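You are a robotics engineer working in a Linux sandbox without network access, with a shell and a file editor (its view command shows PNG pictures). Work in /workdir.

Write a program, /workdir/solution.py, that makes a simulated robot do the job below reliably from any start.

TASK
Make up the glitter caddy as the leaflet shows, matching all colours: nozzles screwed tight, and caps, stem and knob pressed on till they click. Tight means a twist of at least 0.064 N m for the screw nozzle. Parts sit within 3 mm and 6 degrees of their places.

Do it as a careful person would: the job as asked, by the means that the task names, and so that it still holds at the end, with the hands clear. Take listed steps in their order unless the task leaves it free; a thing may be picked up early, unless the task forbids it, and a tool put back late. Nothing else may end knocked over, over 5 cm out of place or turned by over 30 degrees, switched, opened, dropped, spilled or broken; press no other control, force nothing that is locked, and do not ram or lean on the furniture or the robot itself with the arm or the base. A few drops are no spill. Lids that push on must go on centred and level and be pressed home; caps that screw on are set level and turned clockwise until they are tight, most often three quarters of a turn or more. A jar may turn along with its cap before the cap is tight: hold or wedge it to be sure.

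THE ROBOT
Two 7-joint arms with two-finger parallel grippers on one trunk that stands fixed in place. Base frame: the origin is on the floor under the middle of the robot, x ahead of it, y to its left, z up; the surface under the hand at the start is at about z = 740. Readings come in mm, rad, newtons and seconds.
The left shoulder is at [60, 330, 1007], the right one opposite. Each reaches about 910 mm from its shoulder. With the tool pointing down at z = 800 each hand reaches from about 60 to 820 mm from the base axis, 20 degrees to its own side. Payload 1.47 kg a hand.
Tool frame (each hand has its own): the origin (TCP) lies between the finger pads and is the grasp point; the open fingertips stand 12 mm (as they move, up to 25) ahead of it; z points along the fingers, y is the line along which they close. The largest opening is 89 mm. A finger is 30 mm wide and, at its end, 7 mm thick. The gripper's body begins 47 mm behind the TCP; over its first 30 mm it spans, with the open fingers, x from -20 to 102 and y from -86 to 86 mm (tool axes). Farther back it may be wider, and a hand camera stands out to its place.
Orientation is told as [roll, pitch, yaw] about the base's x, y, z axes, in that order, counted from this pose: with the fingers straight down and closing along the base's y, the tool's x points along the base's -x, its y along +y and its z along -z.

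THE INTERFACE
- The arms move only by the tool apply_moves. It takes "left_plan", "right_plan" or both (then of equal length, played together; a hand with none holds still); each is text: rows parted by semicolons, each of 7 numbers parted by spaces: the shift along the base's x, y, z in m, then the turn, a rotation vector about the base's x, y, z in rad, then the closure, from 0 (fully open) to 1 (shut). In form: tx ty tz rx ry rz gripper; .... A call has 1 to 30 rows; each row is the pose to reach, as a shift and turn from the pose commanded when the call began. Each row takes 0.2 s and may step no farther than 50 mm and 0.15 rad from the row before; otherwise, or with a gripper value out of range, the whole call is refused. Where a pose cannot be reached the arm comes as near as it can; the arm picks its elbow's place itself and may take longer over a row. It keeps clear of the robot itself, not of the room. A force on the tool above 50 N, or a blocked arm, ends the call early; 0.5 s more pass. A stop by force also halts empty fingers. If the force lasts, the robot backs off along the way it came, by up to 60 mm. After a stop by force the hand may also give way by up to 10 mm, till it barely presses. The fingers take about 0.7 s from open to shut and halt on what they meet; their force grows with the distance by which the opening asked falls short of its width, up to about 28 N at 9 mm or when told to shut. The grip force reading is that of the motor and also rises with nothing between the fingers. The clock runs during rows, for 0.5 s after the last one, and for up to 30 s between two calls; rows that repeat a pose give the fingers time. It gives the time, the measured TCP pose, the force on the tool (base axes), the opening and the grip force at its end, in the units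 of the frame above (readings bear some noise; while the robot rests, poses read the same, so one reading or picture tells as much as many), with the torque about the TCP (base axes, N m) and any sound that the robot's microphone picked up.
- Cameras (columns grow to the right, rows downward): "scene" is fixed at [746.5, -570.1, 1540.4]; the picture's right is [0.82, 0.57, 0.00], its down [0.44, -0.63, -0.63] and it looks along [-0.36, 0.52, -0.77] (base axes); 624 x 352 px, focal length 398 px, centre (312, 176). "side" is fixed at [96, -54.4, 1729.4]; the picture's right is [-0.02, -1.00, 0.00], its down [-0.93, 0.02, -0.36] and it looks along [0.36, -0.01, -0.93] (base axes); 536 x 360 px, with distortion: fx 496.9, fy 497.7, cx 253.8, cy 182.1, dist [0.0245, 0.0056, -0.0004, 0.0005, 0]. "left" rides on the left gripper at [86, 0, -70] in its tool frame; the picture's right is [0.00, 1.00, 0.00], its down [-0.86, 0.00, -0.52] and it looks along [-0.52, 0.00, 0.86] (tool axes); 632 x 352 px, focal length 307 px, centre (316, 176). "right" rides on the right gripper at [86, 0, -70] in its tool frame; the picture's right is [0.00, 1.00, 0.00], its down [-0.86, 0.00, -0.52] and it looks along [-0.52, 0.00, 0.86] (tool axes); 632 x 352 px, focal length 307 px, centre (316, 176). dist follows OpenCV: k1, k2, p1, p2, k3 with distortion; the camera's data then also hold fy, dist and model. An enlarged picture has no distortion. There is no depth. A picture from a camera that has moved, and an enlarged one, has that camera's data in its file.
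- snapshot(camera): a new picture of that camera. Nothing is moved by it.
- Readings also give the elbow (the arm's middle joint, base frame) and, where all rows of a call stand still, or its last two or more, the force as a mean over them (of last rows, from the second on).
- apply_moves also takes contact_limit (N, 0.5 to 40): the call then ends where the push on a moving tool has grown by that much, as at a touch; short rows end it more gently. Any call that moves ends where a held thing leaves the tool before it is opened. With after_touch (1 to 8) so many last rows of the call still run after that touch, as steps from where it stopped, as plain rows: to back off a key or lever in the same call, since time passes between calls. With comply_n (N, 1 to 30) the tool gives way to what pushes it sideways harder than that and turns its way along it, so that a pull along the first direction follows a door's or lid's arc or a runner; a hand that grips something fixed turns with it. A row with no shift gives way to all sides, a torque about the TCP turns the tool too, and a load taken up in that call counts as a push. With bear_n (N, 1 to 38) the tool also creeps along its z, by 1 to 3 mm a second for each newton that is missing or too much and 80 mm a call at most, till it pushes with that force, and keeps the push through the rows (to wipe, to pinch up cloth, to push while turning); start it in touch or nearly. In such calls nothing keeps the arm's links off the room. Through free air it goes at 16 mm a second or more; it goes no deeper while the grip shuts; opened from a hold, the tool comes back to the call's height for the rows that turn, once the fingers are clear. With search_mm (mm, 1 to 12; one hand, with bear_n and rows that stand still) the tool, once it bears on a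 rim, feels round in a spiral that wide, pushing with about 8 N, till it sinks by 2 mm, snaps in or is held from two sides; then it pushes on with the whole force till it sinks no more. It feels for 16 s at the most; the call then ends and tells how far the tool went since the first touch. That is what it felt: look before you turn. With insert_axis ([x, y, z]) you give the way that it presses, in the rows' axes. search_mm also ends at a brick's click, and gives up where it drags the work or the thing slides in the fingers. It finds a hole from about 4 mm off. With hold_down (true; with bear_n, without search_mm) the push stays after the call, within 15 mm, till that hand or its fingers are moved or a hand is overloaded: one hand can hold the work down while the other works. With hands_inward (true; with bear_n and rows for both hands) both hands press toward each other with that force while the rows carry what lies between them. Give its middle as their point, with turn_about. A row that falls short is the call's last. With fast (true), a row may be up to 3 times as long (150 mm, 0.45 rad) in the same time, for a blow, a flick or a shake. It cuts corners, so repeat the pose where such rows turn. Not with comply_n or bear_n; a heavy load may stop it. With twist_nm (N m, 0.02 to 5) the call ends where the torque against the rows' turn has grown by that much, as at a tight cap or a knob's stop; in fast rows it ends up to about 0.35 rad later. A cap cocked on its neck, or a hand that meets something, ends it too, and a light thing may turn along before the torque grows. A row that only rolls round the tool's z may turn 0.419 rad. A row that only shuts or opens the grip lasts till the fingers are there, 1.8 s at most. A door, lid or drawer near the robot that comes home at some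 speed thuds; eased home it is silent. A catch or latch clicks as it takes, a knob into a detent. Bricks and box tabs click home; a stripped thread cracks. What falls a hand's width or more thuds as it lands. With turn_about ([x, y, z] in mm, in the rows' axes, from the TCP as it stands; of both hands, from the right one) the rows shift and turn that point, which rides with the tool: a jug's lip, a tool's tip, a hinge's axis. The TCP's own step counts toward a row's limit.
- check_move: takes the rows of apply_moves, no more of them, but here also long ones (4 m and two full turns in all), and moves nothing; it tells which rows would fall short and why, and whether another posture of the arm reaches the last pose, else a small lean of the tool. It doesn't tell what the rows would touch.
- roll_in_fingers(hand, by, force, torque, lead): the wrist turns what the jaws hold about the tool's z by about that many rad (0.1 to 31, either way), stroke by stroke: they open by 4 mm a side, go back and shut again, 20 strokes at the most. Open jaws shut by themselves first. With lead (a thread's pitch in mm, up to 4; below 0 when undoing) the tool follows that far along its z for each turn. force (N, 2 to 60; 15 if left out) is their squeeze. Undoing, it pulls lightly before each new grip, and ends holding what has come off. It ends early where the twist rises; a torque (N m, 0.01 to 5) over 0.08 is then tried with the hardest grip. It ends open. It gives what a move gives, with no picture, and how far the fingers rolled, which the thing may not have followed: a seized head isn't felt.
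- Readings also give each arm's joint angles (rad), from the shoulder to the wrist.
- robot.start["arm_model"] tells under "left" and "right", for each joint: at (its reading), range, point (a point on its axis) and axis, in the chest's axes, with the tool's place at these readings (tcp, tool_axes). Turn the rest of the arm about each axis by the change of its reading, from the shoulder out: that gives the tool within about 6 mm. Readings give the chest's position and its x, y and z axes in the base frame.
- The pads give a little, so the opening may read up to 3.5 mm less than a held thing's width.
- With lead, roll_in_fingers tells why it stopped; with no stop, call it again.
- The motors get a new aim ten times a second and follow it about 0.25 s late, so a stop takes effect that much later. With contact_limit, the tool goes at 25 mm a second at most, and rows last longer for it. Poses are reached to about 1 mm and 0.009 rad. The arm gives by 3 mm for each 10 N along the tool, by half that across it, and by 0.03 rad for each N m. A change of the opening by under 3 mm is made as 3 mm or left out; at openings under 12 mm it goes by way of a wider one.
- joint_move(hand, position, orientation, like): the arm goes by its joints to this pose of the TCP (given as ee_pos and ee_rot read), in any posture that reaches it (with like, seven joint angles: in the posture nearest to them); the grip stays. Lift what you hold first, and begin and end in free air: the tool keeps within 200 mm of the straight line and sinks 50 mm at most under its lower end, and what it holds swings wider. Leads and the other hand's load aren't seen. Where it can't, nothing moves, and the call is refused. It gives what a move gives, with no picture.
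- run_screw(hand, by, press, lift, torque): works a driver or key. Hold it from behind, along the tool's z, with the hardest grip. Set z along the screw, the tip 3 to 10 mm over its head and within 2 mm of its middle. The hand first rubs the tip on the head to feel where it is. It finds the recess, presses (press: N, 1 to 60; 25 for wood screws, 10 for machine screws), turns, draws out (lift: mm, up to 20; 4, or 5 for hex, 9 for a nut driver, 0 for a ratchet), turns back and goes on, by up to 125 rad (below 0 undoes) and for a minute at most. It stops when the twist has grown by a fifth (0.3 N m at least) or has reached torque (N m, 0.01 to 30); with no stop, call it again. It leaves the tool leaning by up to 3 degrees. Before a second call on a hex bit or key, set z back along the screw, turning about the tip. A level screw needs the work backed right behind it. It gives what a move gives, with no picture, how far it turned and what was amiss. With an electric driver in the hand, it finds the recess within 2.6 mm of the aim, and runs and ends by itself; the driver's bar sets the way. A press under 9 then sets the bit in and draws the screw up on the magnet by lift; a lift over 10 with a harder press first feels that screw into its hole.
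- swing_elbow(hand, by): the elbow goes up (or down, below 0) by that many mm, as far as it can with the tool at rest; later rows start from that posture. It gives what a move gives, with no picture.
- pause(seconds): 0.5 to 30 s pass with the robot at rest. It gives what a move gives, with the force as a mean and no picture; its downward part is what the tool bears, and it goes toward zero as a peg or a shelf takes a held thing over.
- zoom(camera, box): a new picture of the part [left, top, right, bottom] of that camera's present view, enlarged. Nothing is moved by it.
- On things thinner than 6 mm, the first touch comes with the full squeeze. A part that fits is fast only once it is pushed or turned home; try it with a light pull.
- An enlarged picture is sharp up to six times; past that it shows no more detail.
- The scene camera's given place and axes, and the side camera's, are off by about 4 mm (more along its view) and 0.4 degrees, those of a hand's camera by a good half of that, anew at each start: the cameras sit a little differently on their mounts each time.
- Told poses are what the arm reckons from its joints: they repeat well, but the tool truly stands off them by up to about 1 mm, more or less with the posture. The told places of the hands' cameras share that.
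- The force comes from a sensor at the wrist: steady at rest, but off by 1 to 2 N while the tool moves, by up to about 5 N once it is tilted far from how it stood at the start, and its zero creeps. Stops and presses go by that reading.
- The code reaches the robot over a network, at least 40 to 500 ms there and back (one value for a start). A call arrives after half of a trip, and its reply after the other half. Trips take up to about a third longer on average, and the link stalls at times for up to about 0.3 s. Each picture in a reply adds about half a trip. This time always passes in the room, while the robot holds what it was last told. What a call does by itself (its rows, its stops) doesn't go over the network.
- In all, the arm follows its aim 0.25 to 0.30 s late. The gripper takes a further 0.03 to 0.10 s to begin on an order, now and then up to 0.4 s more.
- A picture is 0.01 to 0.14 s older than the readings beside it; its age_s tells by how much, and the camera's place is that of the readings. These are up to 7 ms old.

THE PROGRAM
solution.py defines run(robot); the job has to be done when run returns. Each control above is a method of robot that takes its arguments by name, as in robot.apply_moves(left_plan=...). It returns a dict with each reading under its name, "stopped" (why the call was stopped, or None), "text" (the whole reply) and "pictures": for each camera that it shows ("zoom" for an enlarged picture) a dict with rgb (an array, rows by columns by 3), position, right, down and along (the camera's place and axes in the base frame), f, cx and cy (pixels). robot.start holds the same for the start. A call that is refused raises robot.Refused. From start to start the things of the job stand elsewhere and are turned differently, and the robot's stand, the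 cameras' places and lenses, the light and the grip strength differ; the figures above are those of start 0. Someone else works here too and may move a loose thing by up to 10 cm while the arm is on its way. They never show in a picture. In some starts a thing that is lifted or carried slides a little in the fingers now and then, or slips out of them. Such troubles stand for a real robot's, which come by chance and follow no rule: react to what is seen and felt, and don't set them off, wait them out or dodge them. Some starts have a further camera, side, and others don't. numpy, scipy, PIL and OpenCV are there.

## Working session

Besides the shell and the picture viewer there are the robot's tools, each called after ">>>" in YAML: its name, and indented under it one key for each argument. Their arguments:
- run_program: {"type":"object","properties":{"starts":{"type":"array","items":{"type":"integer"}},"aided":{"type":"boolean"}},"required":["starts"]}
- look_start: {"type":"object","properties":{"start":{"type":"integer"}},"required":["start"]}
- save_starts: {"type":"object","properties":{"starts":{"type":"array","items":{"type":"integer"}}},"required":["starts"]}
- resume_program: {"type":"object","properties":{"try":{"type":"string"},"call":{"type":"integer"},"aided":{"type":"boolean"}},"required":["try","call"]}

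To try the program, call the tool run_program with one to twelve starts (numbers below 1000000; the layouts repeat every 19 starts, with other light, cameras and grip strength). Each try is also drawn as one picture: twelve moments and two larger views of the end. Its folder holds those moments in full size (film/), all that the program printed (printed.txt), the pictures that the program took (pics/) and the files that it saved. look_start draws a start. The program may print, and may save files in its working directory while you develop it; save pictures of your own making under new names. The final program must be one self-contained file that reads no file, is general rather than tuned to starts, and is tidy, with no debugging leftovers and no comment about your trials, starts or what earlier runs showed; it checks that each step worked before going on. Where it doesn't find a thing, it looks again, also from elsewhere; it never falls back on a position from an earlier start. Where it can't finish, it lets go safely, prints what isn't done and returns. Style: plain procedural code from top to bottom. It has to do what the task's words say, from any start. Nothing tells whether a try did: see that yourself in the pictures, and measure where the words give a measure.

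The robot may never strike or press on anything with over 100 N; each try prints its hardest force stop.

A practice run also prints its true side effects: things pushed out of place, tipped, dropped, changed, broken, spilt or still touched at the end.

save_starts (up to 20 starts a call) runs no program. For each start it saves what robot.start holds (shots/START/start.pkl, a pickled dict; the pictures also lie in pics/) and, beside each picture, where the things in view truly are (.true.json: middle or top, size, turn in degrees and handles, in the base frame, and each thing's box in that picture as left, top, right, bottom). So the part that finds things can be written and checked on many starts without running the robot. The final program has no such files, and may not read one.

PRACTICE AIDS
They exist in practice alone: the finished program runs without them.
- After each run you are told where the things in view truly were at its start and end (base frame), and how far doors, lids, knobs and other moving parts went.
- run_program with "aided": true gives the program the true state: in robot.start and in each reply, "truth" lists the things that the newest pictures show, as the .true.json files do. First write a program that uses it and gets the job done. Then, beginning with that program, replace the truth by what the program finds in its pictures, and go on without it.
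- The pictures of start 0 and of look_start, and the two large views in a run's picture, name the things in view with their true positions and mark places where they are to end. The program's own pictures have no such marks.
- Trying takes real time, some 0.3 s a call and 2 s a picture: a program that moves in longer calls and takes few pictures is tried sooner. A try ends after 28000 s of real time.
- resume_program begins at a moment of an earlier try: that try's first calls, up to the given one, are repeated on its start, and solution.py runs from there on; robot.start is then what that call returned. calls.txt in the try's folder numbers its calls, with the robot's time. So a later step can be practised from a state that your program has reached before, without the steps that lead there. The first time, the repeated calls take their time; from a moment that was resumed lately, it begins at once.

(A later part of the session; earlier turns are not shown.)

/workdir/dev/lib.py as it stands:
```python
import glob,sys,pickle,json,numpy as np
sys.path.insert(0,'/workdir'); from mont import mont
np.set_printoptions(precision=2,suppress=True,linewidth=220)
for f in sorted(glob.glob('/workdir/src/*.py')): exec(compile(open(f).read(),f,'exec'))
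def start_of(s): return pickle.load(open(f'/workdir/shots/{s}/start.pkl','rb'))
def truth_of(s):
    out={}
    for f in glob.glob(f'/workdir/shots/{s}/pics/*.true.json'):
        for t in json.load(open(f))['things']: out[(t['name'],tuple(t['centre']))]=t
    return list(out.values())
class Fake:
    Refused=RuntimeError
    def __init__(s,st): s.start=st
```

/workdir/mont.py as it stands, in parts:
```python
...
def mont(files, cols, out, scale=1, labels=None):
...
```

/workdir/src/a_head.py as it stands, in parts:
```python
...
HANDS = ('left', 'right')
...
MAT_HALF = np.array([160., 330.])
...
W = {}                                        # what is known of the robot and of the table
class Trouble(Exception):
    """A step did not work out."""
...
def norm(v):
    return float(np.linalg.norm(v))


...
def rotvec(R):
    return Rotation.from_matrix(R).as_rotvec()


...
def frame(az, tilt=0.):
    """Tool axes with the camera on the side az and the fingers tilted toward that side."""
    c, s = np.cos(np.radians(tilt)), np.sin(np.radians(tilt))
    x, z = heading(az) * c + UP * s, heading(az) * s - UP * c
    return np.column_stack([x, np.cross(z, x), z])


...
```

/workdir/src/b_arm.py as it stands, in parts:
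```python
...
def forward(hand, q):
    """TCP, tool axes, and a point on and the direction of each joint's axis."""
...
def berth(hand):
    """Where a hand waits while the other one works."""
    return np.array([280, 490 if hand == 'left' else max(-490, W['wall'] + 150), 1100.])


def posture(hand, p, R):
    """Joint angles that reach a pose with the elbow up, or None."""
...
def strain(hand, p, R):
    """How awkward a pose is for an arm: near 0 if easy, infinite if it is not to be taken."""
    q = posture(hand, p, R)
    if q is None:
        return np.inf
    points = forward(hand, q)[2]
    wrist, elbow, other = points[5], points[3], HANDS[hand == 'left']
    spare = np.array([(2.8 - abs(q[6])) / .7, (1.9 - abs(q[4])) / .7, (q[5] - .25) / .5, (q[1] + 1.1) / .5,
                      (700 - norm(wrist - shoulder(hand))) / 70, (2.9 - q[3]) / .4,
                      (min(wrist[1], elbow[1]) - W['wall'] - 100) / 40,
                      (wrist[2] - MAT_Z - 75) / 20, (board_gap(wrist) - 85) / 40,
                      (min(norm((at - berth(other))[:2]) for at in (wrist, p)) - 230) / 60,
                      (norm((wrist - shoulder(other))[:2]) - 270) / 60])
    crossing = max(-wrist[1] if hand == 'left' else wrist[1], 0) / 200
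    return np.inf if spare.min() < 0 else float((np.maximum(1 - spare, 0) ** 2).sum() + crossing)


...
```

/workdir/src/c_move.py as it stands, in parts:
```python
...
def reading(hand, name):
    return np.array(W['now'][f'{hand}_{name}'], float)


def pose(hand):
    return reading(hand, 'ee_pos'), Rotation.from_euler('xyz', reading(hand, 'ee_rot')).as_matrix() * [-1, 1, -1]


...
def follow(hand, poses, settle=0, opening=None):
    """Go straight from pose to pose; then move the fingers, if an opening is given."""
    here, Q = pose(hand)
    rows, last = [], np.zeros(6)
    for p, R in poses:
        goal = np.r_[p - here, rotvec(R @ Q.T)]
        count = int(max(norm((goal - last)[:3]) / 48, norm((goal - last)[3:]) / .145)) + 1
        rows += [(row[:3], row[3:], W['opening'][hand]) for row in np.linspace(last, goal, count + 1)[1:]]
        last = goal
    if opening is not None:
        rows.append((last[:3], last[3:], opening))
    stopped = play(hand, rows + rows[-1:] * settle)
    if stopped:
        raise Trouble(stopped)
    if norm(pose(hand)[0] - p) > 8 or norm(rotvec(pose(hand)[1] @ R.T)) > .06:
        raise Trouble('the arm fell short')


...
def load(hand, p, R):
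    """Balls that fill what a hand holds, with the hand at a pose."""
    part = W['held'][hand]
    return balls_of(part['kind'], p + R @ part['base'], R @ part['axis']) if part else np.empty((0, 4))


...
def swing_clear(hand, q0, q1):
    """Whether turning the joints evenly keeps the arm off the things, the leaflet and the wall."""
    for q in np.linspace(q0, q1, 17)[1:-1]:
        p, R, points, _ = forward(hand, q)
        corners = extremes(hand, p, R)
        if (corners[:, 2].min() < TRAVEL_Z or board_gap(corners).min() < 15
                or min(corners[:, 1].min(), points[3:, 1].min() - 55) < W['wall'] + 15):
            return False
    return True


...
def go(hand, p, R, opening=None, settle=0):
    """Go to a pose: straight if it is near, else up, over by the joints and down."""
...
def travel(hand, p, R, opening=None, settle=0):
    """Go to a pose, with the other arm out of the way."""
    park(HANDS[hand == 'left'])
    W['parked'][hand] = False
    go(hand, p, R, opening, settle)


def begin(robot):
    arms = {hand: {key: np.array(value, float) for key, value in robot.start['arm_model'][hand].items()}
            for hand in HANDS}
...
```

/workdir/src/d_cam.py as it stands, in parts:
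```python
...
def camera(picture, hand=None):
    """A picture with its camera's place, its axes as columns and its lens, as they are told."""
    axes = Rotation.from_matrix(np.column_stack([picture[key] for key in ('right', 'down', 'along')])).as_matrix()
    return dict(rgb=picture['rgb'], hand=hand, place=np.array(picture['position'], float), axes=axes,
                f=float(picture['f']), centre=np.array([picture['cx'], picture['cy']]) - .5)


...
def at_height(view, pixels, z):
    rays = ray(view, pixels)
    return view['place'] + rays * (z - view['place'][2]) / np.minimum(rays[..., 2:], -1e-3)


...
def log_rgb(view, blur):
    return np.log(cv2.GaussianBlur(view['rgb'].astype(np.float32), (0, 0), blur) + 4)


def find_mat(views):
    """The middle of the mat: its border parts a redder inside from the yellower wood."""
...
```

>>> run_program:
  starts: [29,30,31,32,33,34,35,36,37]
  aided: true

```text
start 29: the program ran to its end; ended at 83 s after 54 calls; force stops 0; side effects: none; picture: runs/023_start29/film.png
truly, at the start (base frame, mm): cup caddy middle [502.0, 52.0, 762.0], turned -179.0 degrees; glitter bottle middle [609.0, -114.0, 777.0], turned 27.0 degrees; glitter bottle middle [591.0, 224.0, 777.0], turned -63.0 degrees; glitter bottle middle [525.0, -276.0, 777.0], turned 96.0 degrees; glitter bottle middle [634.0, 54.0, 772.0], turned -88.0 degrees; glitter bottle middle [632.0, 301.0, 772.0], turned -171.0 degrees; glitter bottle middle [543.0, -188.0, 777.0], turned 50.0 degrees; screw nozzle middle [311.0, 239.0, 756.0], turned 75.0 degrees; nozzle cap middle [586.0, -281.0, 753.0], turned 124.0 degrees; screw nozzle middle [388.0, -249.0, 756.0], turned -49.0 degrees; nozzle cap middle [570.0, 348.0, 753.0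], turned -13.0 degrees; screw nozzle middle [275.0, -164.0, 750.0], turned 101.0 degrees; nozzle cap middle [293.0, -209.0, 753.0], turned -5.0 degrees; screw nozzle middle [350.0, -261.0, 756.0], turned 72.0 degrees; nozzle cap middle [335.0, -94.0, 753.0], turned -179.0 degrees; screw nozzle middle [287.0, 150.0, 756.0], turned -40.0 degrees
truly, at the end (base frame, mm): cup caddy middle [502.0, 52.0, 762.0], turned -179.0 degrees; glitter bottle middle [609.0, -114.0, 777.0], turned 27.0 degrees; glitter bottle middle [591.0, 224.0, 777.0], turned -63.0 degrees; glitter bottle middle [525.0, -276.0, 777.0], turned 96.0 degrees; glitter bottle middle [634.0, 54.0, 772.0], turned -88.0 degrees; glitter bottle middle [632.0, 301.0, 772.0], turned -171.0 degrees; glitter bottle middle [543.0, -188.0, 777.0], turned 50.0 degrees; screw nozzle middle [311.0, 239.0, 756.0], turned 75.0 degrees; nozzle cap middle [586.0, -281.0, 753.0], turned 124.0 degrees; screw nozzle middle [388.0, -249.0, 756.0], turned -49.0 degrees; nozzle cap middle [570.0, 348.0, 753.0], turned -13.0 degrees; screw nozzle middle [275.0, -164.0, 750.0], turned 101.0 degrees; nozzle cap middle [293.0, -209.0, 753.0], turned -5.0 degrees; screw nozzle middle [350.0, -261.0, 756.0], turned 72.0 degrees; nozzle cap middle [335.0, -94.0, 753.0], turned -179.0 degrees; screw nozzle middle [287.0, 150.0, 756.0], turned -40.0 degrees
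82.6 0.363

start 30: the program crashed; ended at 6 s after 3 calls; force stops 0; side effects: none; picture: runs/023_start30/film.png
truly, at the start (base frame, mm): cup caddy middle [590.0, 190.0, 762.0], turned -90.0 degrees; glitter bottle middle [615.0, 365.0, 777.0], turned -175.0 degrees; glitter bottle middle [661.0, 301.0, 777.0], turned -159.0 degrees; glitter bottle middle [517.0, -66.0, 777.0], turned -85.0 degrees; glitter bottle middle [704.0, 199.0, 777.0], turned 85.0 degrees; glitter bottle middle [650.0, 449.0, 777.0], turned -107.0 degrees; glitter bottle middle [453.0, -80.0, 777.0], turned -177.0 degrees; screw nozzle middle [556.0, 509.0, 756.0], turned -42.0 degrees; nozzle cap middle [656.0, -160.0, 747.0], turned -165.0 degrees; screw nozzle middle [588.0, -61.0, 756.0], turned -124.0 degrees; nozzle cap middle [434.0, 327.0, 753.0], turned -123.0 degrees; screw nozzle middle [457.0, 121.0, 756.0], turned 1.0 degrees; nozzle cap middle [584.0, 42.0, 753.0], turned 120.0 degrees; screw nozzle middle [455.0, 1.0, 756.0], turned -24.0 degrees; nozzle cap middle [536.0, 377.0, 753.0], turned 63.0 degrees; screw nozzle middle [528.0, 61.0, 756.0], turned -177.0 degrees
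truly, at the end (base frame, mm): cup caddy middle [590.0, 190.0, 762.0], turned -90.0 degrees; glitter bottle middle [615.0, 365.0, 777.0], turned -175.0 degrees; glitter bottle middle [661.0, 301.0, 777.0], turned -159.0 degrees; glitter bottle middle [517.0, -66.0, 777.0], turned -85.0 degrees; glitter bottle middle [704.0, 199.0, 777.0], turned 85.0 degrees; glitter bottle middle [650.0, 449.0, 777.0], turned -107.0 degrees; glitter bottle middle [453.0, -80.0, 777.0], turned -177.0 degrees; screw nozzle middle [556.0, 509.0, 756.0], turned -42.0 degrees; nozzle cap middle [656.0, -160.0, 747.0], turned -165.0 degrees; screw nozzle middle [588.0, -61.0, 756.0], turned -124.0 degrees; nozzle cap middle [434.0, 327.0, 753.0], turned -123.0 degrees; screw nozzle middle [457.0, 121.0, 756.0], turned 1.0 degrees; nozzle cap middle [584.0, 42.0, 753.0], turned 120.0 degrees; screw nozzle middle [455.0, 1.0, 756.0], turned -24.0 degrees; nozzle cap middle [536.0, 377.0, 753.0], turned 63.0 degrees; screw nozzle middle [528.0, 61.0, 756.0], turned -177.0 degrees
tile left [ 0. 20.] [ 415.  460. 1073.] stopped (right hand): the arm was blocked (forearm on something outside); the commanded pose is now 
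tile left [ 0. 10.] [ 472.  460. 1063.] stopped (right hand): the arm was blocked (forearm on something outside); the commanded pose is now 
tile left [ 0. 31.] [ 353.  460. 1072.] stopped (right hand): the arm was blocked (forearm on something outside); the commanded pose is now 
no view tile
Traceback (most recent call last):
  File "solution.py", line 531, in run
    print(W['now']['time_s'],max(abs(v['q'][2]) for v in LOG))
                             ~~~^^^^^^^^^^^^^^^^^^^^^^^^^^^^^
ValueError: max() iterable argument is empty

start 31: the program ran to its end; ended at 79 s after 55 calls; force stops 0; side effects: none; picture: runs/023_start31/film.png
truly, at the start (base frame, mm): cup caddy middle [440.0, -10.0, 762.0], turned -90.0 degrees; glitter bottle middle [591.0, -207.0, 754.0], turned 88.0 degrees; glitter bottle middle [541.0, -134.0, 777.0], turned -32.0 degrees; glitter bottle middle [458.0, -306.0, 777.0], turned 85.0 degrees; glitter bottle middle [603.0, 191.0, 753.0], turned -93.0 degrees; glitter bottle middle [606.0, 264.0, 753.0], turned 86.0 degrees; glitter bottle middle [375.0, -274.0, 777.0], turned -121.0 degrees; screw nozzle middle [261.0, 261.0, 756.0], turned -9.0 degrees; nozzle cap middle [316.0, -273.0, 753.0], turned -57.0 degrees; screw nozzle middle [365.0, -357.0, 750.0], turned 95.0 degrees; nozzle cap middle [313.0, -65.0, 753.0], turned 21.0 degrees; screw nozzle middle [297.0, 215.0, 756.0], turned 57.0 degrees; nozzle cap middle [224.0, -25.0, 747.0], turned -38.0 degrees; screw nozzle middle [331.0, -380.0, 750.0], turned 110.0 degrees; nozzle cap middle [220.0, 121.0, 747.0], turned -132.0 degrees; screw nozzle middle [383.0, -120.0, 756.0], turned -82.0 degrees
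truly, at the end (base frame, mm): cup caddy middle [440.0, -10.0, 762.0], turned -90.0 degrees; glitter bottle middle [591.0, -207.0, 754.0], turned 88.0 degrees; glitter bottle middle [541.0, -134.0, 777.0], turned -32.0 degrees; glitter bottle middle [458.0, -306.0, 777.0], turned 85.0 degrees; glitter bottle middle [603.0, 191.0, 753.0], turned -93.0 degrees; glitter bottle middle [606.0, 264.0, 753.0], turned 86.0 degrees; glitter bottle middle [375.0, -274.0, 777.0], turned -121.0 degrees; screw nozzle middle [261.0, 261.0, 756.0], turned -9.0 degrees; nozzle cap middle [316.0, -273.0, 753.0], turned -57.0 degrees; screw nozzle middle [365.0, -357.0, 750.0], turned 95.0 degrees; nozzle cap middle [313.0, -65.0, 753.0], turned 21.0 degrees; screw nozzle middle [297.0, 215.0, 756.0], turned 57.0 degrees; nozzle cap middle [224.0, -25.0, 747.0], turned -38.0 degrees; screw nozzle middle [331.0, -380.0, 750.0], turned 110.0 degrees; nozzle cap middle [220.0, 121.0, 747.0], turned -132.0 degrees; screw nozzle middle [383.0, -120.0, 756.0], turned -82.0 degrees
79.0 0.41

start 32: the program crashed; ended at 6 s after 3 calls; force stops 0; side effects: none; picture: runs/023_start32/film.png
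truly, at the start (base frame, mm): cup caddy middle [540.0, 140.0, 762.0], turned -90.0 degrees; glitter bottle middle [689.0, 222.0, 760.0], turned -94.0 degrees; glitter bottle middle [574.0, 14.0, 777.0], turned 114.0 degrees; glitter bottle middle [571.0, -70.0, 777.0], turned -152.0 degrees; glitter bottle middle [653.0, 159.0, 777.0], turned 60.0 degrees; glitter bottle middle [600.0, 403.0, 777.0], turned 133.0 degrees; glitter bottle middle [562.0, -175.0, 777.0], turned -87.0 degrees; screw nozzle middle [345.0, 329.0, 756.0], turned 11.0 degrees; nozzle cap middle [504.0, -209.0, 747.0], turned -93.0 degrees; screw nozzle middle [402.0, -160.0, 756.0], turned -179.0 degrees; nozzle cap middle [376.0, 462.0, 753.0], turned 43.0 degrees; screw nozzle middle [428.0, 409.0, 756.0], turned -121.0 degrees; nozzle cap middle [322.0, -9.0, 747.0], turned -117.0 degrees; screw nozzle middle [478.0, -115.0, 756.0], turned -3.0 degrees; nozzle cap middle [368.0, 367.0, 753.0], turned -60.0 degrees; screw nozzle middle [498.0, -8.0, 756.0], turned 159.0 degrees
truly, at the end (base frame, mm): cup caddy middle [540.0, 140.0, 762.0], turned -90.0 degrees; glitter bottle middle [689.0, 222.0, 760.0], turned -94.0 degrees; glitter bottle middle [574.0, 14.0, 777.0], turned 114.0 degrees; glitter bottle middle [571.0, -70.0, 777.0], turned -152.0 degrees; glitter bottle middle [653.0, 159.0, 777.0], turned 60.0 degrees; glitter bottle middle [600.0, 403.0, 777.0], turned 133.0 degrees; glitter bottle middle [562.0, -175.0, 777.0], turned -87.0 degrees; screw nozzle middle [345.0, 329.0, 756.0], turned 11.0 degrees; nozzle cap middle [504.0, -209.0, 747.0], turned -93.0 degrees; screw nozzle middle [402.0, -160.0, 756.0], turned -179.0 degrees; nozzle cap middle [376.0, 462.0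, 753.0], turned 43.0 degrees; screw nozzle middle [428.0, 409.0, 756.0], turned -121.0 degrees; nozzle cap middle [322.0, -9.0, 747.0], turned -117.0 degrees; screw nozzle middle [478.0, -115.0, 756.0], turned -3.0 degrees; nozzle cap middle [368.0, 367.0, 753.0], turned -60.0 degrees; screw nozzle middle [498.0, -8.0, 756.0], turned 159.0 degrees
tile left [ 0. 20.] [ 361.  412. 1073.] stopped (right hand): the arm was blocked; the commanded pose is now the measured one
tile left [ 0. 10.] [ 418.  412. 1063.] stopped (right hand): the arm was blocked (forearm on something outside); the commanded pose is now 
tile left [0. 0.] [ 472.  412. 1044.] stopped (right hand): the arm was blocked (forearm on something outside); the commanded pose is now 
no view tile
Traceback (most recent call last):
  File "solution.py", line 531, in run
    print(W['now']['time_s'],max(abs(v['q'][2]) for v in LOG))
                             ~~~^^^^^^^^^^^^^^^^^^^^^^^^^^^^^
ValueError: max() iterable argument is empty

start 33: the program ran to its end; ended at 77 s after 56 calls; force stops 0; side effects: none; picture: runs/023_start33/film.png
truly, at the start (base frame, mm): cup caddy middle [442.0, -51.0, 762.0], turned -89.0 degrees; glitter bottle middle [590.0, -30.0, 762.0], turned 78.0 degrees; glitter bottle middle [588.0, 70.0, 761.0], turned -94.0 degrees; glitter bottle middle [542.0, -280.0, 777.0], turned 114.0 degrees; glitter bottle middle [521.0, -161.0, 777.0], turned 175.0 degrees; glitter bottle middle [477.0, 215.0, 777.0], turned -73.0 degrees; glitter bottle middle [371.0, -289.0, 777.0], turned -84.0 degrees; screw nozzle middle [346.0, 297.0, 750.0], turned -143.0 degrees; nozzle cap middle [539.0, -362.0, 753.0], turned 95.0 degrees; screw nozzle middle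 [318.0, -324.0, 756.0], turned 45.0 degrees; nozzle cap middle [418.0, 267.0, 753.0], turned 133.0 degrees; screw nozzle middle [293.0, -123.0, 756.0], turned -123.0 degrees; nozzle cap middle [267.0, -280.0, 753.0], turned 20.0 degrees; screw nozzle middle [488.0, -249.0, 756.0], turned -140.0 degrees; nozzle cap middle [402.0, 203.0, 753.0], turned 139.0 degrees; screw nozzle middle [257.0, -242.0, 756.0], turned -85.0 degrees
truly, at the end (base frame, mm): cup caddy middle [442.0, -51.0, 762.0], turned -89.0 degrees; glitter bottle middle [590.0, -30.0, 762.0], turned 78.0 degrees; glitter bottle middle [588.0, 70.0, 761.0], turned -94.0 degrees; glitter bottle middle [542.0, -280.0, 777.0], turned 114.0 degrees; glitter bottle middle [521.0, -161.0, 777.0], turned 175.0 degrees; glitter bottle middle [477.0, 215.0, 777.0], turned -73.0 degrees; glitter bottle middle [371.0, -289.0, 777.0], turned -84.0 degrees; screw nozzle middle [346.0, 297.0, 750.0], turned -143.0 degrees; nozzle cap middle [539.0, -362.0, 753.0], turned 95.0 degrees; screw nozzle middle [318.0, -324.0, 756.0], turned 45.0 degrees; nozzle cap middle [418.0, 267.0, 753.0], turned 133.0 degrees; screw nozzle middle [293.0, -123.0, 756.0], turned -123.0 degrees; nozzle cap middle [267.0, -280.0, 753.0], turned 20.0 degrees; screw nozzle middle [488.0, -249.0, 756.0], turned -140.0 degrees; nozzle cap middle [402.0, 203.0, 753.0], turned 139.0 degrees; screw nozzle middle [257.0, -242.0, 756.0], turned -85.0 degrees
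76.5 0.482

start 34: the program ran to its end; ended at 68 s after 54 calls; force stops 0; side effects: none; picture: runs/023_start34/film.png
truly, at the start (base frame, mm): cup caddy middle [490.0, 90.0, 762.0], turned -90.0 degrees; glitter bottle middle [589.0, -70.0, 777.0], turned 9.0 degrees; glitter bottle middle [592.0, 291.0, 777.0], turned -30.0 degrees; glitter bottle middle [415.0, -211.0, 777.0], turned 42.0 degrees; glitter bottle middle [513.0, 244.0, 777.0], turned 101.0 degrees; glitter bottle middle [493.0, 330.0, 777.0], turned 36.0 degrees; glitter bottle middle [415.0, -142.0, 777.0], turned -48.0 degrees; screw nozzle middle [459.0, 444.0, 750.0], turned 103.0 degrees; nozzle cap middle [362.0, -188.0, 753.0], turned -25.0 degrees; screw nozzle middle [603.0, -178.0, 756.0], turned -138.0 degrees; nozzle cap middle [271.0, 174.0, 747.0], turned -21.0 degrees; screw nozzle middle [484.0, 377.0, 756.0], turned -94.0 degrees; nozzle cap middle [330.0, 73.0, 753.0], turned 150.0 degrees; screw nozzle middle [487.0, -140.0, 756.0], turned -138.0 degrees; nozzle cap middle [273.0, 301.0, 747.0], turned -88.0 degrees; screw nozzle middle [302.0, -39.0, 756.0], turned 114.0 degrees
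truly, at the end (base frame, mm): cup caddy middle [490.0, 90.0, 762.0], turned -90.0 degrees; glitter bottle middle [589.0, -70.0, 777.0], turned 9.0 degrees; glitter bottle middle [592.0, 291.0, 777.0], turned -30.0 degrees; glitter bottle middle [415.0, -211.0, 777.0], turned 42.0 degrees; glitter bottle middle [513.0, 244.0, 777.0], turned 101.0 degrees; glitter bottle middle [493.0, 330.0, 777.0], turned 36.0 degrees; glitter bottle middle [415.0, -142.0, 777.0], turned -48.0 degrees; screw nozzle middle [459.0, 444.0, 750.0], turned 103.0 degrees; nozzle cap middle [362.0, -188.0, 753.0], turned -25.0 degrees; screw nozzle middle [603.0, -178.0, 756.0], turned -138.0 degrees; nozzle cap middle [271.0, 174.0, 747.0], turned -21.0 degrees; screw nozzle middle [484.0, 377.0, 756.0], turned -94.0 degrees; nozzle cap middle [330.0, 73.0, 753.0], turned 150.0 degrees; screw nozzle middle [487.0, -140.0, 756.0], turned -138.0 degrees; nozzle cap middle [273.0, 301.0, 747.0], turned -88.0 degrees; screw nozzle middle [302.0, -39.0, 756.0], turned 114.0 degrees
67.9 0.351

start 35: the program ran to its end; ended at 76 s after 54 calls; force stops 0; side effects: none; picture: runs/023_start35/film.png
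truly, at the start (base frame, mm): cup caddy middle [443.0, 79.0, 762.0], turned -91.0 degrees; glitter bottle middle [524.0, -49.0, 777.0], turned -63.0 degrees; glitter bottle middle [465.0, 312.0, 777.0], turned 73.0 degrees; glitter bottle middle [525.0, -239.0, 777.0], turned 33.0 degrees; glitter bottle middle [578.0, 99.0, 772.0], turned -143.0 degrees; glitter bottle middle [544.0, 358.0, 777.0], turned 49.0 degrees; glitter bottle middle [325.0, -146.0, 777.0], turned 104.0 degrees; screw nozzle middle [365.0, 442.0, 750.0], turned 157.0 degrees; nozzle cap middle [376.0, -113.0, 753.0], turned -109.0 degrees; screw nozzle middle [472.0, -280.0, 750.0], turned -92.0 degrees; nozzle cap middle [252.0, 276.0, 753.0], turned -105.0 degrees; screw nozzle middle [411.0, 353.0, 756.0], turned 79.0 degrees; nozzle cap middle [377.0, -37.0, 753.0], turned -92.0 degrees; screw nozzle middle [394.0, -221.0, 756.0], turned 28.0 degrees; nozzle cap middle [290.0, 338.0, 753.0], turned 67.0 degrees; screw nozzle middle [225.0, 140.0, 750.0], turned 77.0 degrees
truly, at the end (base frame, mm): cup caddy middle [443.0, 79.0, 762.0], turned -91.0 degrees; glitter bottle middle [524.0, -49.0, 777.0], turned -63.0 degrees; glitter bottle middle [465.0, 312.0, 777.0], turned 73.0 degrees; glitter bottle middle [525.0, -239.0, 777.0], turned 33.0 degrees; glitter bottle middle [578.0, 99.0, 772.0], turned -143.0 degrees; glitter bottle middle [544.0, 358.0, 777.0], turned 49.0 degrees; glitter bottle middle [325.0, -146.0, 777.0], turned 104.0 degrees; screw nozzle middle [365.0, 442.0, 750.0], turned 157.0 degrees; nozzle cap middle [376.0, -113.0, 753.0], turned -109.0 degrees; screw nozzle middle [472.0, -280.0, 750.0], turned -92.0 degrees; nozzle cap middle [252.0, 276.0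, 753.0], turned -105.0 degrees; screw nozzle middle [411.0, 353.0, 756.0], turned 79.0 degrees; nozzle cap middle [377.0, -37.0, 753.0], turned -92.0 degrees; screw nozzle middle [394.0, -221.0, 756.0], turned 28.0 degrees; nozzle cap middle [290.0, 338.0, 753.0], turned 67.0 degrees; screw nozzle middle [225.0, 140.0, 750.0], turned 77.0 degrees
75.2 0.428

start 36: the program ran to its end; ended at 76 s after 54 calls; force stops 0; side effects: none; picture: runs/023_start36/film.png
truly, at the start (base frame, mm): cup caddy middle [619.0, 79.0, 762.0], turned -12.0 degrees; glitter bottle middle [595.0, 268.0, 777.0], turned 71.0 degrees; glitter bottle middle [597.0, 212.0, 777.0], turned 74.0 degrees; glitter bottle middle [691.0, -125.0, 777.0], turned -52.0 degrees; glitter bottle middle [650.0, 302.0, 777.0], turned 12.0 degrees; glitter bottle middle [755.0, 362.0, 753.0], turned 92.0 degrees; glitter bottle middle [583.0, -258.0, 772.0], turned 155.0 degrees; screw nozzle middle [533.0, 395.0, 756.0], turned -74.0 degrees; nozzle cap middle [615.0, -213.0, 753.0], turned -54.0 degrees; screw nozzle middle [522.0, -255.0, 750.0], turned -167.0 degrees; nozzle cap middle [522.0, 352.0, 753.0], turned 52.0 degrees; screw nozzle middle [407.0, 395.0, 756.0], turned 63.0 degrees; nozzle cap middle [422.0, 213.0, 753.0], turned -82.0 degrees; screw nozzle middle [716.0, -261.0, 750.0], turned 150.0 degrees; nozzle cap middle [446.0, 365.0, 753.0], turned -28.0 degrees; screw nozzle middle [350.0, -77.0, 750.0], turned 21.0 degrees
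truly, at the end (base frame, mm): cup caddy middle [619.0, 79.0, 762.0], turned -12.0 degrees; glitter bottle middle [595.0, 268.0, 777.0], turned 71.0 degrees; glitter bottle middle [597.0, 212.0, 777.0], turned 74.0 degrees; glitter bottle middle [691.0, -125.0, 777.0], turned -52.0 degrees; glitter bottle middle [650.0, 302.0, 777.0], turned 12.0 degrees; glitter bottle middle [755.0, 362.0, 753.0], turned 92.0 degrees; glitter bottle middle [583.0, -258.0, 772.0], turned 155.0 degrees; screw nozzle middle [533.0, 395.0, 756.0], turned -74.0 degrees; nozzle cap middle [615.0, -213.0, 753.0], turned -54.0 degrees; screw nozzle middle [522.0, -255.0, 750.0], turned -167.0 degrees; nozzle cap middle [522.0, 352.0, 753.0], turned 52.0 degrees; screw nozzle middle [407.0, 395.0, 756.0], turned 63.0 degrees; nozzle cap middle [422.0, 213.0, 753.0], turned -82.0 degrees; screw nozzle middle [716.0, -261.0, 750.0], turned 150.0 degrees; nozzle cap middle [446.0, 365.0, 753.0], turned -28.0 degrees; screw nozzle middle [350.0, -77.0, 750.0], turned 21.0 degrees
cal left [231.  31.] [642. 108. 894.] the arm fell short
cal left [216.  31.] [649. 101. 894.] the arm fell short
cal left [231.  15.] [621.  82. 900.] the arm fell short
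no view cal
75.3 0.222

start 37: the program ran to its end; ended at 78 s after 53 calls; force stops 0; side effects: none; picture: runs/023_start37/film.png
truly, at the start (base frame, mm): cup caddy middle [500.0, 12.0, 762.0], turned -100.0 degrees; glitter bottle middle [669.0, -118.0, 772.0], turned -75.0 degrees; glitter bottle middle [673.0, -45.0, 752.0], turned 91.0 degrees; glitter bottle middle [477.0, -218.0, 777.0], turned -129.0 degrees; glitter bottle middle [627.0, 143.0, 777.0], turned -13.0 degrees; glitter bottle middle [551.0, 264.0, 777.0], turned -74.0 degrees; glitter bottle middle [602.0, -288.0, 777.0], turned 166.0 degrees; screw nozzle middle [331.0, 251.0, 756.0], turned 30.0 degrees; nozzle cap middle [422.0, -214.0, 753.0], turned 65.0 degrees; screw nozzle middle [471.0, -320.0, 756.0], turned -159.0 degrees; nozzle cap middle [416.0, 304.0, 753.0], turned 48.0 degrees; screw nozzle middle [448.0, -136.0, 756.0], turned 9.0 degrees; nozzle cap middle [324.0, 158.0, 753.0], turned -109.0 degrees; screw nozzle middle [431.0, -319.0, 756.0], turned 140.0 degrees; nozzle cap middle [358.0, 105.0, 753.0], turned 87.0 degrees; screw nozzle middle [335.0, -171.0, 756.0], turned 149.0 degrees
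truly, at the end (base frame, mm): cup caddy middle [500.0, 12.0, 762.0], turned -100.0 degrees; glitter bottle middle [669.0, -118.0, 772.0], turned -75.0 degrees; glitter bottle middle [673.0, -45.0, 752.0], turned 91.0 degrees; glitter bottle middle [477.0, -218.0, 777.0], turned -129.0 degrees; glitter bottle middle [627.0, 143.0, 777.0], turned -13.0 degrees; glitter bottle middle [551.0, 264.0, 777.0], turned -74.0 degrees; glitter bottle middle [602.0, -288.0, 777.0], turned 166.0 degrees; screw nozzle middle [331.0, 251.0, 756.0], turned 30.0 degrees; nozzle cap middle [422.0, -214.0, 753.0], turned 65.0 degrees; screw nozzle middle [471.0, -320.0, 756.0], turned -159.0 degrees; nozzle cap middle [416.0, 304.0, 753.0], turned 48.0 degrees; screw nozzle middle [448.0, -136.0, 756.0], turned 9.0 degrees; nozzle cap middle [324.0, 158.0, 753.0], turned -109.0 degrees; screw nozzle middle [431.0, -319.0, 756.0], turned 140.0 degrees; nozzle cap middle [358.0, 105.0, 753.0], turned 87.0 degrees; screw nozzle middle [335.0, -171.0, 756.0], turned 149.0 degrees
77.3 0.318
```

```bash
cd /workdir && python3 - <<'E'
exec(open('/workdir/dev/lib.py').read())
for s in (30,32,34):
    D=pickle.load(open(f'runs/023_start{s}/log.pkl','rb')); begin(Fake(D['start'])); W['mat']=D['mat']; W['wall']=D['mat'][1]-681; print(s,D['mat'],'wall',W['wall'])
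    q0=reading('right','joint angles'); q1=posture('right',berth('right'),frame(0)); print(q0,q1)
    for q in np.linspace(q0,q1,5):
        p,R,pts,_=forward('right',q); print('  ',p.round(),'elbow',pts[3].round(),'wrist',pts[5].round())
for s in range(19):
    st=start_of(s); m=find_mat([camera(st['pictures'][k]) for k in ('left','right','scene')])[0]; print(s,round(st['right_elbow'][1]-m[1]),end=' | ')
E
cat runs/023_start30/calls.txt; tail -22 runs/023_start36/calls.txt | tr '\n' ';'
```

```text
30 [554. 190. 746.] wall -491.0
[ 1.06 -0.19 -0.54  2.09 -0.1   1.21 -2.59] [-0.05 -0.87 -0.    2.34  0.    1.67 -0.05]
   [ 442. -136. 1008.] elbow [  78. -353. 1303.] wrist [ 378. -175. 1255.]
   [ 419. -204. 1041.] elbow [  34. -385. 1298.] wrist [ 357. -249. 1288.]
   [ 381. -264. 1070.] elbow [ -24. -392. 1286.] wrist [ 314. -304. 1316.]
   [ 333. -310. 1091.] elbow [ -83. -370. 1265.] wrist [ 259. -335. 1337.]
   [ 280. -341. 1100.] elbow [-129. -321. 1237.] wrist [ 204. -337. 1347.]
32 [500. 142. 746.] wall -539.0
[ 1.45 -0.39 -0.9   2.17 -0.33  1.24 -2.44] [-0.26 -0.84 -0.    2.33  0.    1.65 -0.26]
   [ 433. -165. 1003.] elbow [  91. -416. 1291.] wrist [ 374. -213. 1250.]
   [ 417. -247. 1035.] elbow [  33. -437. 1284.] wrist [ 354. -297. 1281.]
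   [ 380. -316. 1067.] elbow [ -36. -422. 1274.] wrist [ 307. -356. 1312.]
   [ 331. -364. 1091.] elbow [ -93. -367. 1260.] wrist [ 250. -380. 1336.]
   [ 280. -389. 1100.] elbow [-117. -283. 1242.] wrist [ 207. -369. 1347.]
34 [452.  90. 746.] wall -591.0
[ 1.25 -0.28 -0.95  2.09 -0.25  1.23 -2.73] [-0.47 -0.78 -0.    2.3   0.    1.62 -0.47]
   [ 481. -242. 1008.] elbow [  84. -393. 1297.] wrist [ 411. -272. 1254.]
   [ 447. -320. 1035.] elbow [  31. -411. 1292.] wrist [ 377. -354. 1281.]
   [ 397. -381. 1066.] elbow [ -30. -393. 1283.] wrist [ 319. -408. 1311.]
   [ 338. -422. 1090.] elbow [ -78. -337. 1271.] wrist [ 256. -424. 1335.]
   [ 280. -441. 1100.] elbow [ -90. -254. 1253.] wrist [ 212. -407. 1347.]
0 -487 | 1 -546 | 2 -300 | 3 -484 | 4 -217 | 5 -152 | 6 -489 | 7 -471 | 8 -543 | 9 -500 | 10 -452 | 11 -530 | 12 -443 | 13 -557 | 14 -192 | 15 -519 | 16 -426 | 17 -519 | 18 -462 | 1 3.0 s joint_move
2 5.0 s joint_move
3 6.1 s joint_move
33 48.2 s joint_move;34 49.6 s apply_moves;35 49.8 s zoom;36 52.8 s apply_moves;37 53.0 s zoom;38 54.1 s apply_moves;39 55.1 s apply_moves;40 56.1 s apply_moves;41 57.5 s apply_moves;42 60.4 s joint_move;43 62.3 s joint_move;44 63.7 s apply_moves;45 63.9 s zoom;46 66.2 s apply_moves;47 66.4 s zoom;48 67.5 s apply_moves;49 70.2 s joint_move;50 71.6 s apply_moves;51 71.8 s zoom;52 73.9 s joint_move;53 75.3 s apply_moves;54 75.5 s zoom;
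```

View /workdir/runs/023_start32/film.png

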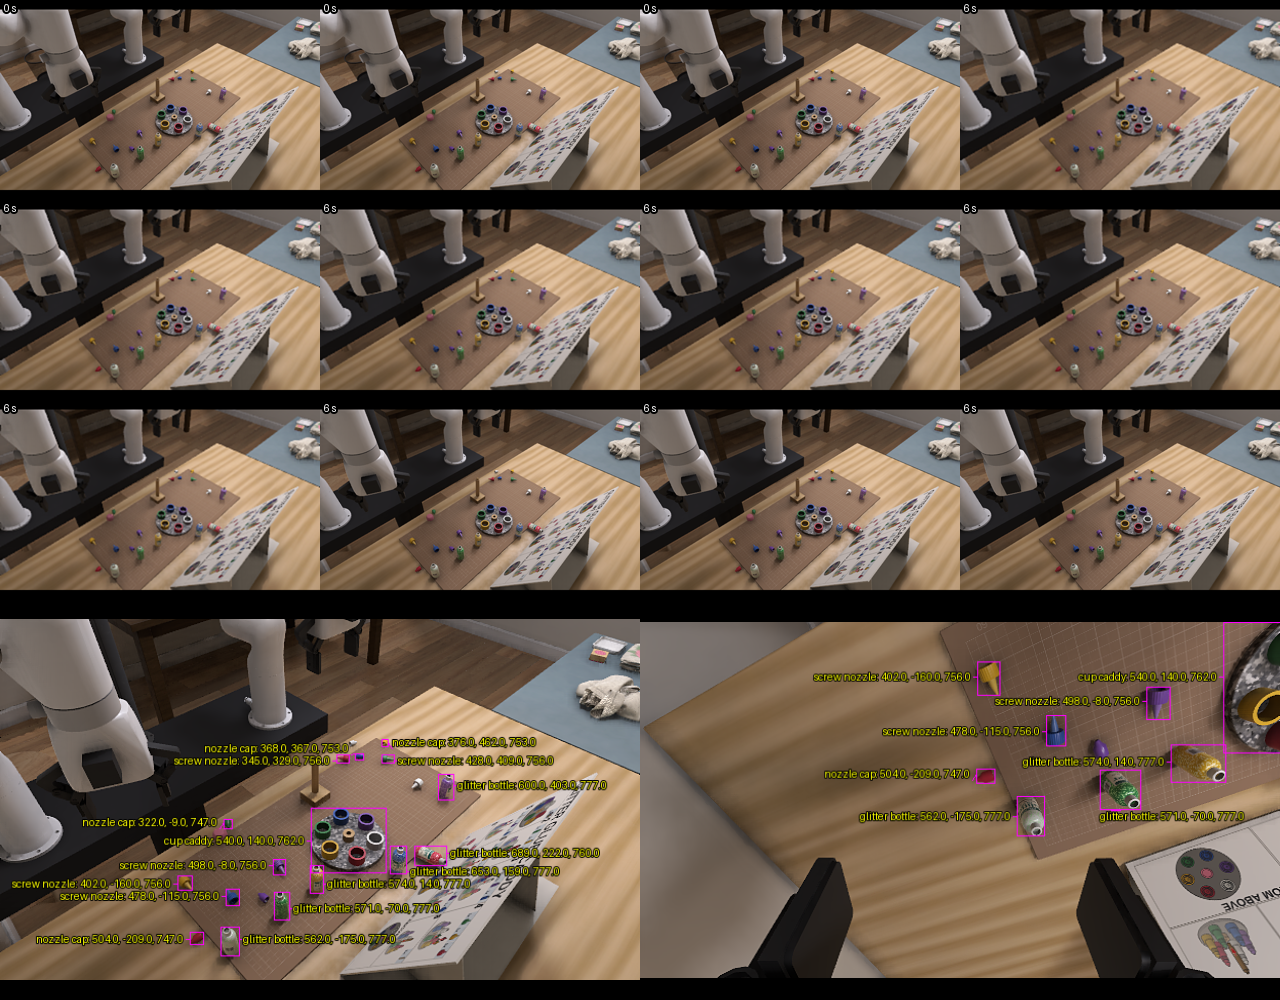

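```bash
cd /workdir && python3 - <<'E'
s=open('src/b_arm.py').read()
s=s.replace("(min(wrist[1], elbow[1]) - W['wall'] - 100) / 40,","(min(wrist[1], elbow[1] - 10) - W['wall'] - 120) / 30,")
s=s.replace("np.array([280, 490 if hand == 'left' else max(-490, W['wall'] + 150), 1100.])","np.array([330, 500 if hand == 'left' else max(-480, W['wall'] + 165), 1100.])")
open('src/b_arm.py','w').write(s)
s=open('src/c_move.py').read()
s=s.replace("points[3:, 1].min() - 55)","points[3:, 1].min() - 103)")
s=s.replace('''    if stopped:
        raise Trouble(stopped)
    if norm(pose(hand)[0] - p) > 8 or norm(rotvec(pose(hand)[1] @ R.T)) > .06:
        raise Trouble('the arm fell short')
''','''    if stopped:
        raise Trouble(stopped)
''')
s=s.replace('''    go(hand, p, R, opening, settle)

''','''    go(hand, p, R, opening, settle)
    if norm(pose(hand)[0] - p) > 8 or norm(rotvec(pose(hand)[1] @ R.T)) > .06:
        raise Trouble('the arm fell short')

''')
open('src/c_move.py','w').write(s)
E
cat >> dev/lib.py <<'E'
def data(s):
    f=sorted(glob.glob(f'/workdir/runs/*_start{s}/log.pkl'))[-1]; D=pickle.load(open(f,'rb')); begin(Fake(D['start'])); W['mat']=D['mat']; W['wall']=D['mat'][1]-681; W['board']=D['board']; return D
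SETS=[19,20,21,22,23,24,25,26,27,28,29,31,33,34,35,36,37]
E
cat > dev/t3.py <<'E'
exec(open('/workdir/dev/lib.py').read())
for s in SETS[::2]:
    D=data(s); print(s,end=' ')
    for h in HANDS:
        rows=[]
        for v in D['log']:
            if v['hand']!=h: continue
            L=log_rgb(v,1)[::4,::4]; uv=np.stack(np.meshgrid(np.arange(0,632,4),np.arange(0,352,4)),-1); P=at_height(v,uv,746)-W['mat']
            on=(np.abs(P[...,:2])<MAT_HALF-8).all(-1)&(np.linalg.norm(P[...,:2]-[40,0],axis=-1)>110); off=(np.abs(P[...,:2])>MAT_HALF+8).any(-1)&(P[...,0]>-200)&(P[...,0]<190)
            C=np.stack([L[...,0]-L[...,1],L[...,2]-L[...,1],L[...,1]],-1)
            rows.append(np.r_[np.median(C[on],0) if on.mean()>.1 else [np.nan]*3,np.median(C[off],0) if off.mean()>.1 else [np.nan]*3])
        rows=np.array(rows); print(h,np.nanmedian(rows[:,:3],0),np.nanstd(rows[:,:3],0),'table-mat',np.nanmedian(rows[:,3:]-rows[:,:3],0),end=' ')
    print()
D=data(37); mont([v['rgb'][...,::-1] for v in D['log'][:15]],3,'v/a.png',1,[v['name']+v['hand'] for v in D['log'][:15]])
E
python3 dev/t3.py 2>/dev/null
```

```text
19 left [ 0.27 -0.26  4.55] [0.   0.01 0.12] table-mat [-0.06 -0.06  0.35] right [ 0.3  -0.32  4.52] [0.01 0.01 0.07] table-mat [-0.06 -0.04  0.3 ] 
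21 left [ 0.29 -0.27  4.72] [0.01 0.01 0.07] table-mat [-0.06 -0.03  0.4 ] right [ 0.3  -0.29  4.56] [0.01 0.01 0.15] table-mat [-0.04 -0.08  0.07] 
23 left [ 0.29 -0.28  4.44] [0.01 0.01 0.13] table-mat [-0.07 -0.02  0.45] right [ 0.33 -0.31  4.61] [0.01 0.01 0.13] table-mat [-0.04 -0.08  0.08] 
25 left [ 0.29 -0.3   4.69] [0.   0.01 0.15] table-mat [-0.06 -0.02  0.45] right [ 0.23 -0.28  4.7 ] [0.01 0.01 0.1 ] table-mat [-0.04 -0.09  0.13] 
27 left [ 0.25 -0.22  4.89] [0.01 0.01 0.09] table-mat [-0.07 -0.02  0.39] right [ 0.26 -0.23  4.95] [0.   0.   0.12] table-mat [-0.04 -0.08  0.07] 
29 left [ 0.3  -0.3   4.58] [0.   0.01 0.08] table-mat [-0.06 -0.04  0.51] right [ 0.25 -0.3   4.58] [0.   0.01 0.06] table-mat [-0.03 -0.1   0.08] 
33 left [ 0.24 -0.2   4.57] [0.   0.01 0.13] table-mat [-0.07 -0.01  0.49] right [ 0.26 -0.21  4.68] [0.01 0.01 0.13] table-mat [-0.03 -0.09  0.13] 
35 left [ 0.3  -0.27  4.64] [0.   0.01 0.11] table-mat [-0.07 -0.02  0.47] right [ 0.29 -0.28  4.7 ] [0.01 0.01 0.04] table-mat [-0.04 -0.1   0.11] 
37 left [ 0.24 -0.24  4.71] [0.   0.01 0.12] table-mat [-0.06 -0.02  0.46] right [ 0.24 -0.23  4.3 ] [0.   0.   0.08] table-mat [-0.03 -0.09  0.07] 
```

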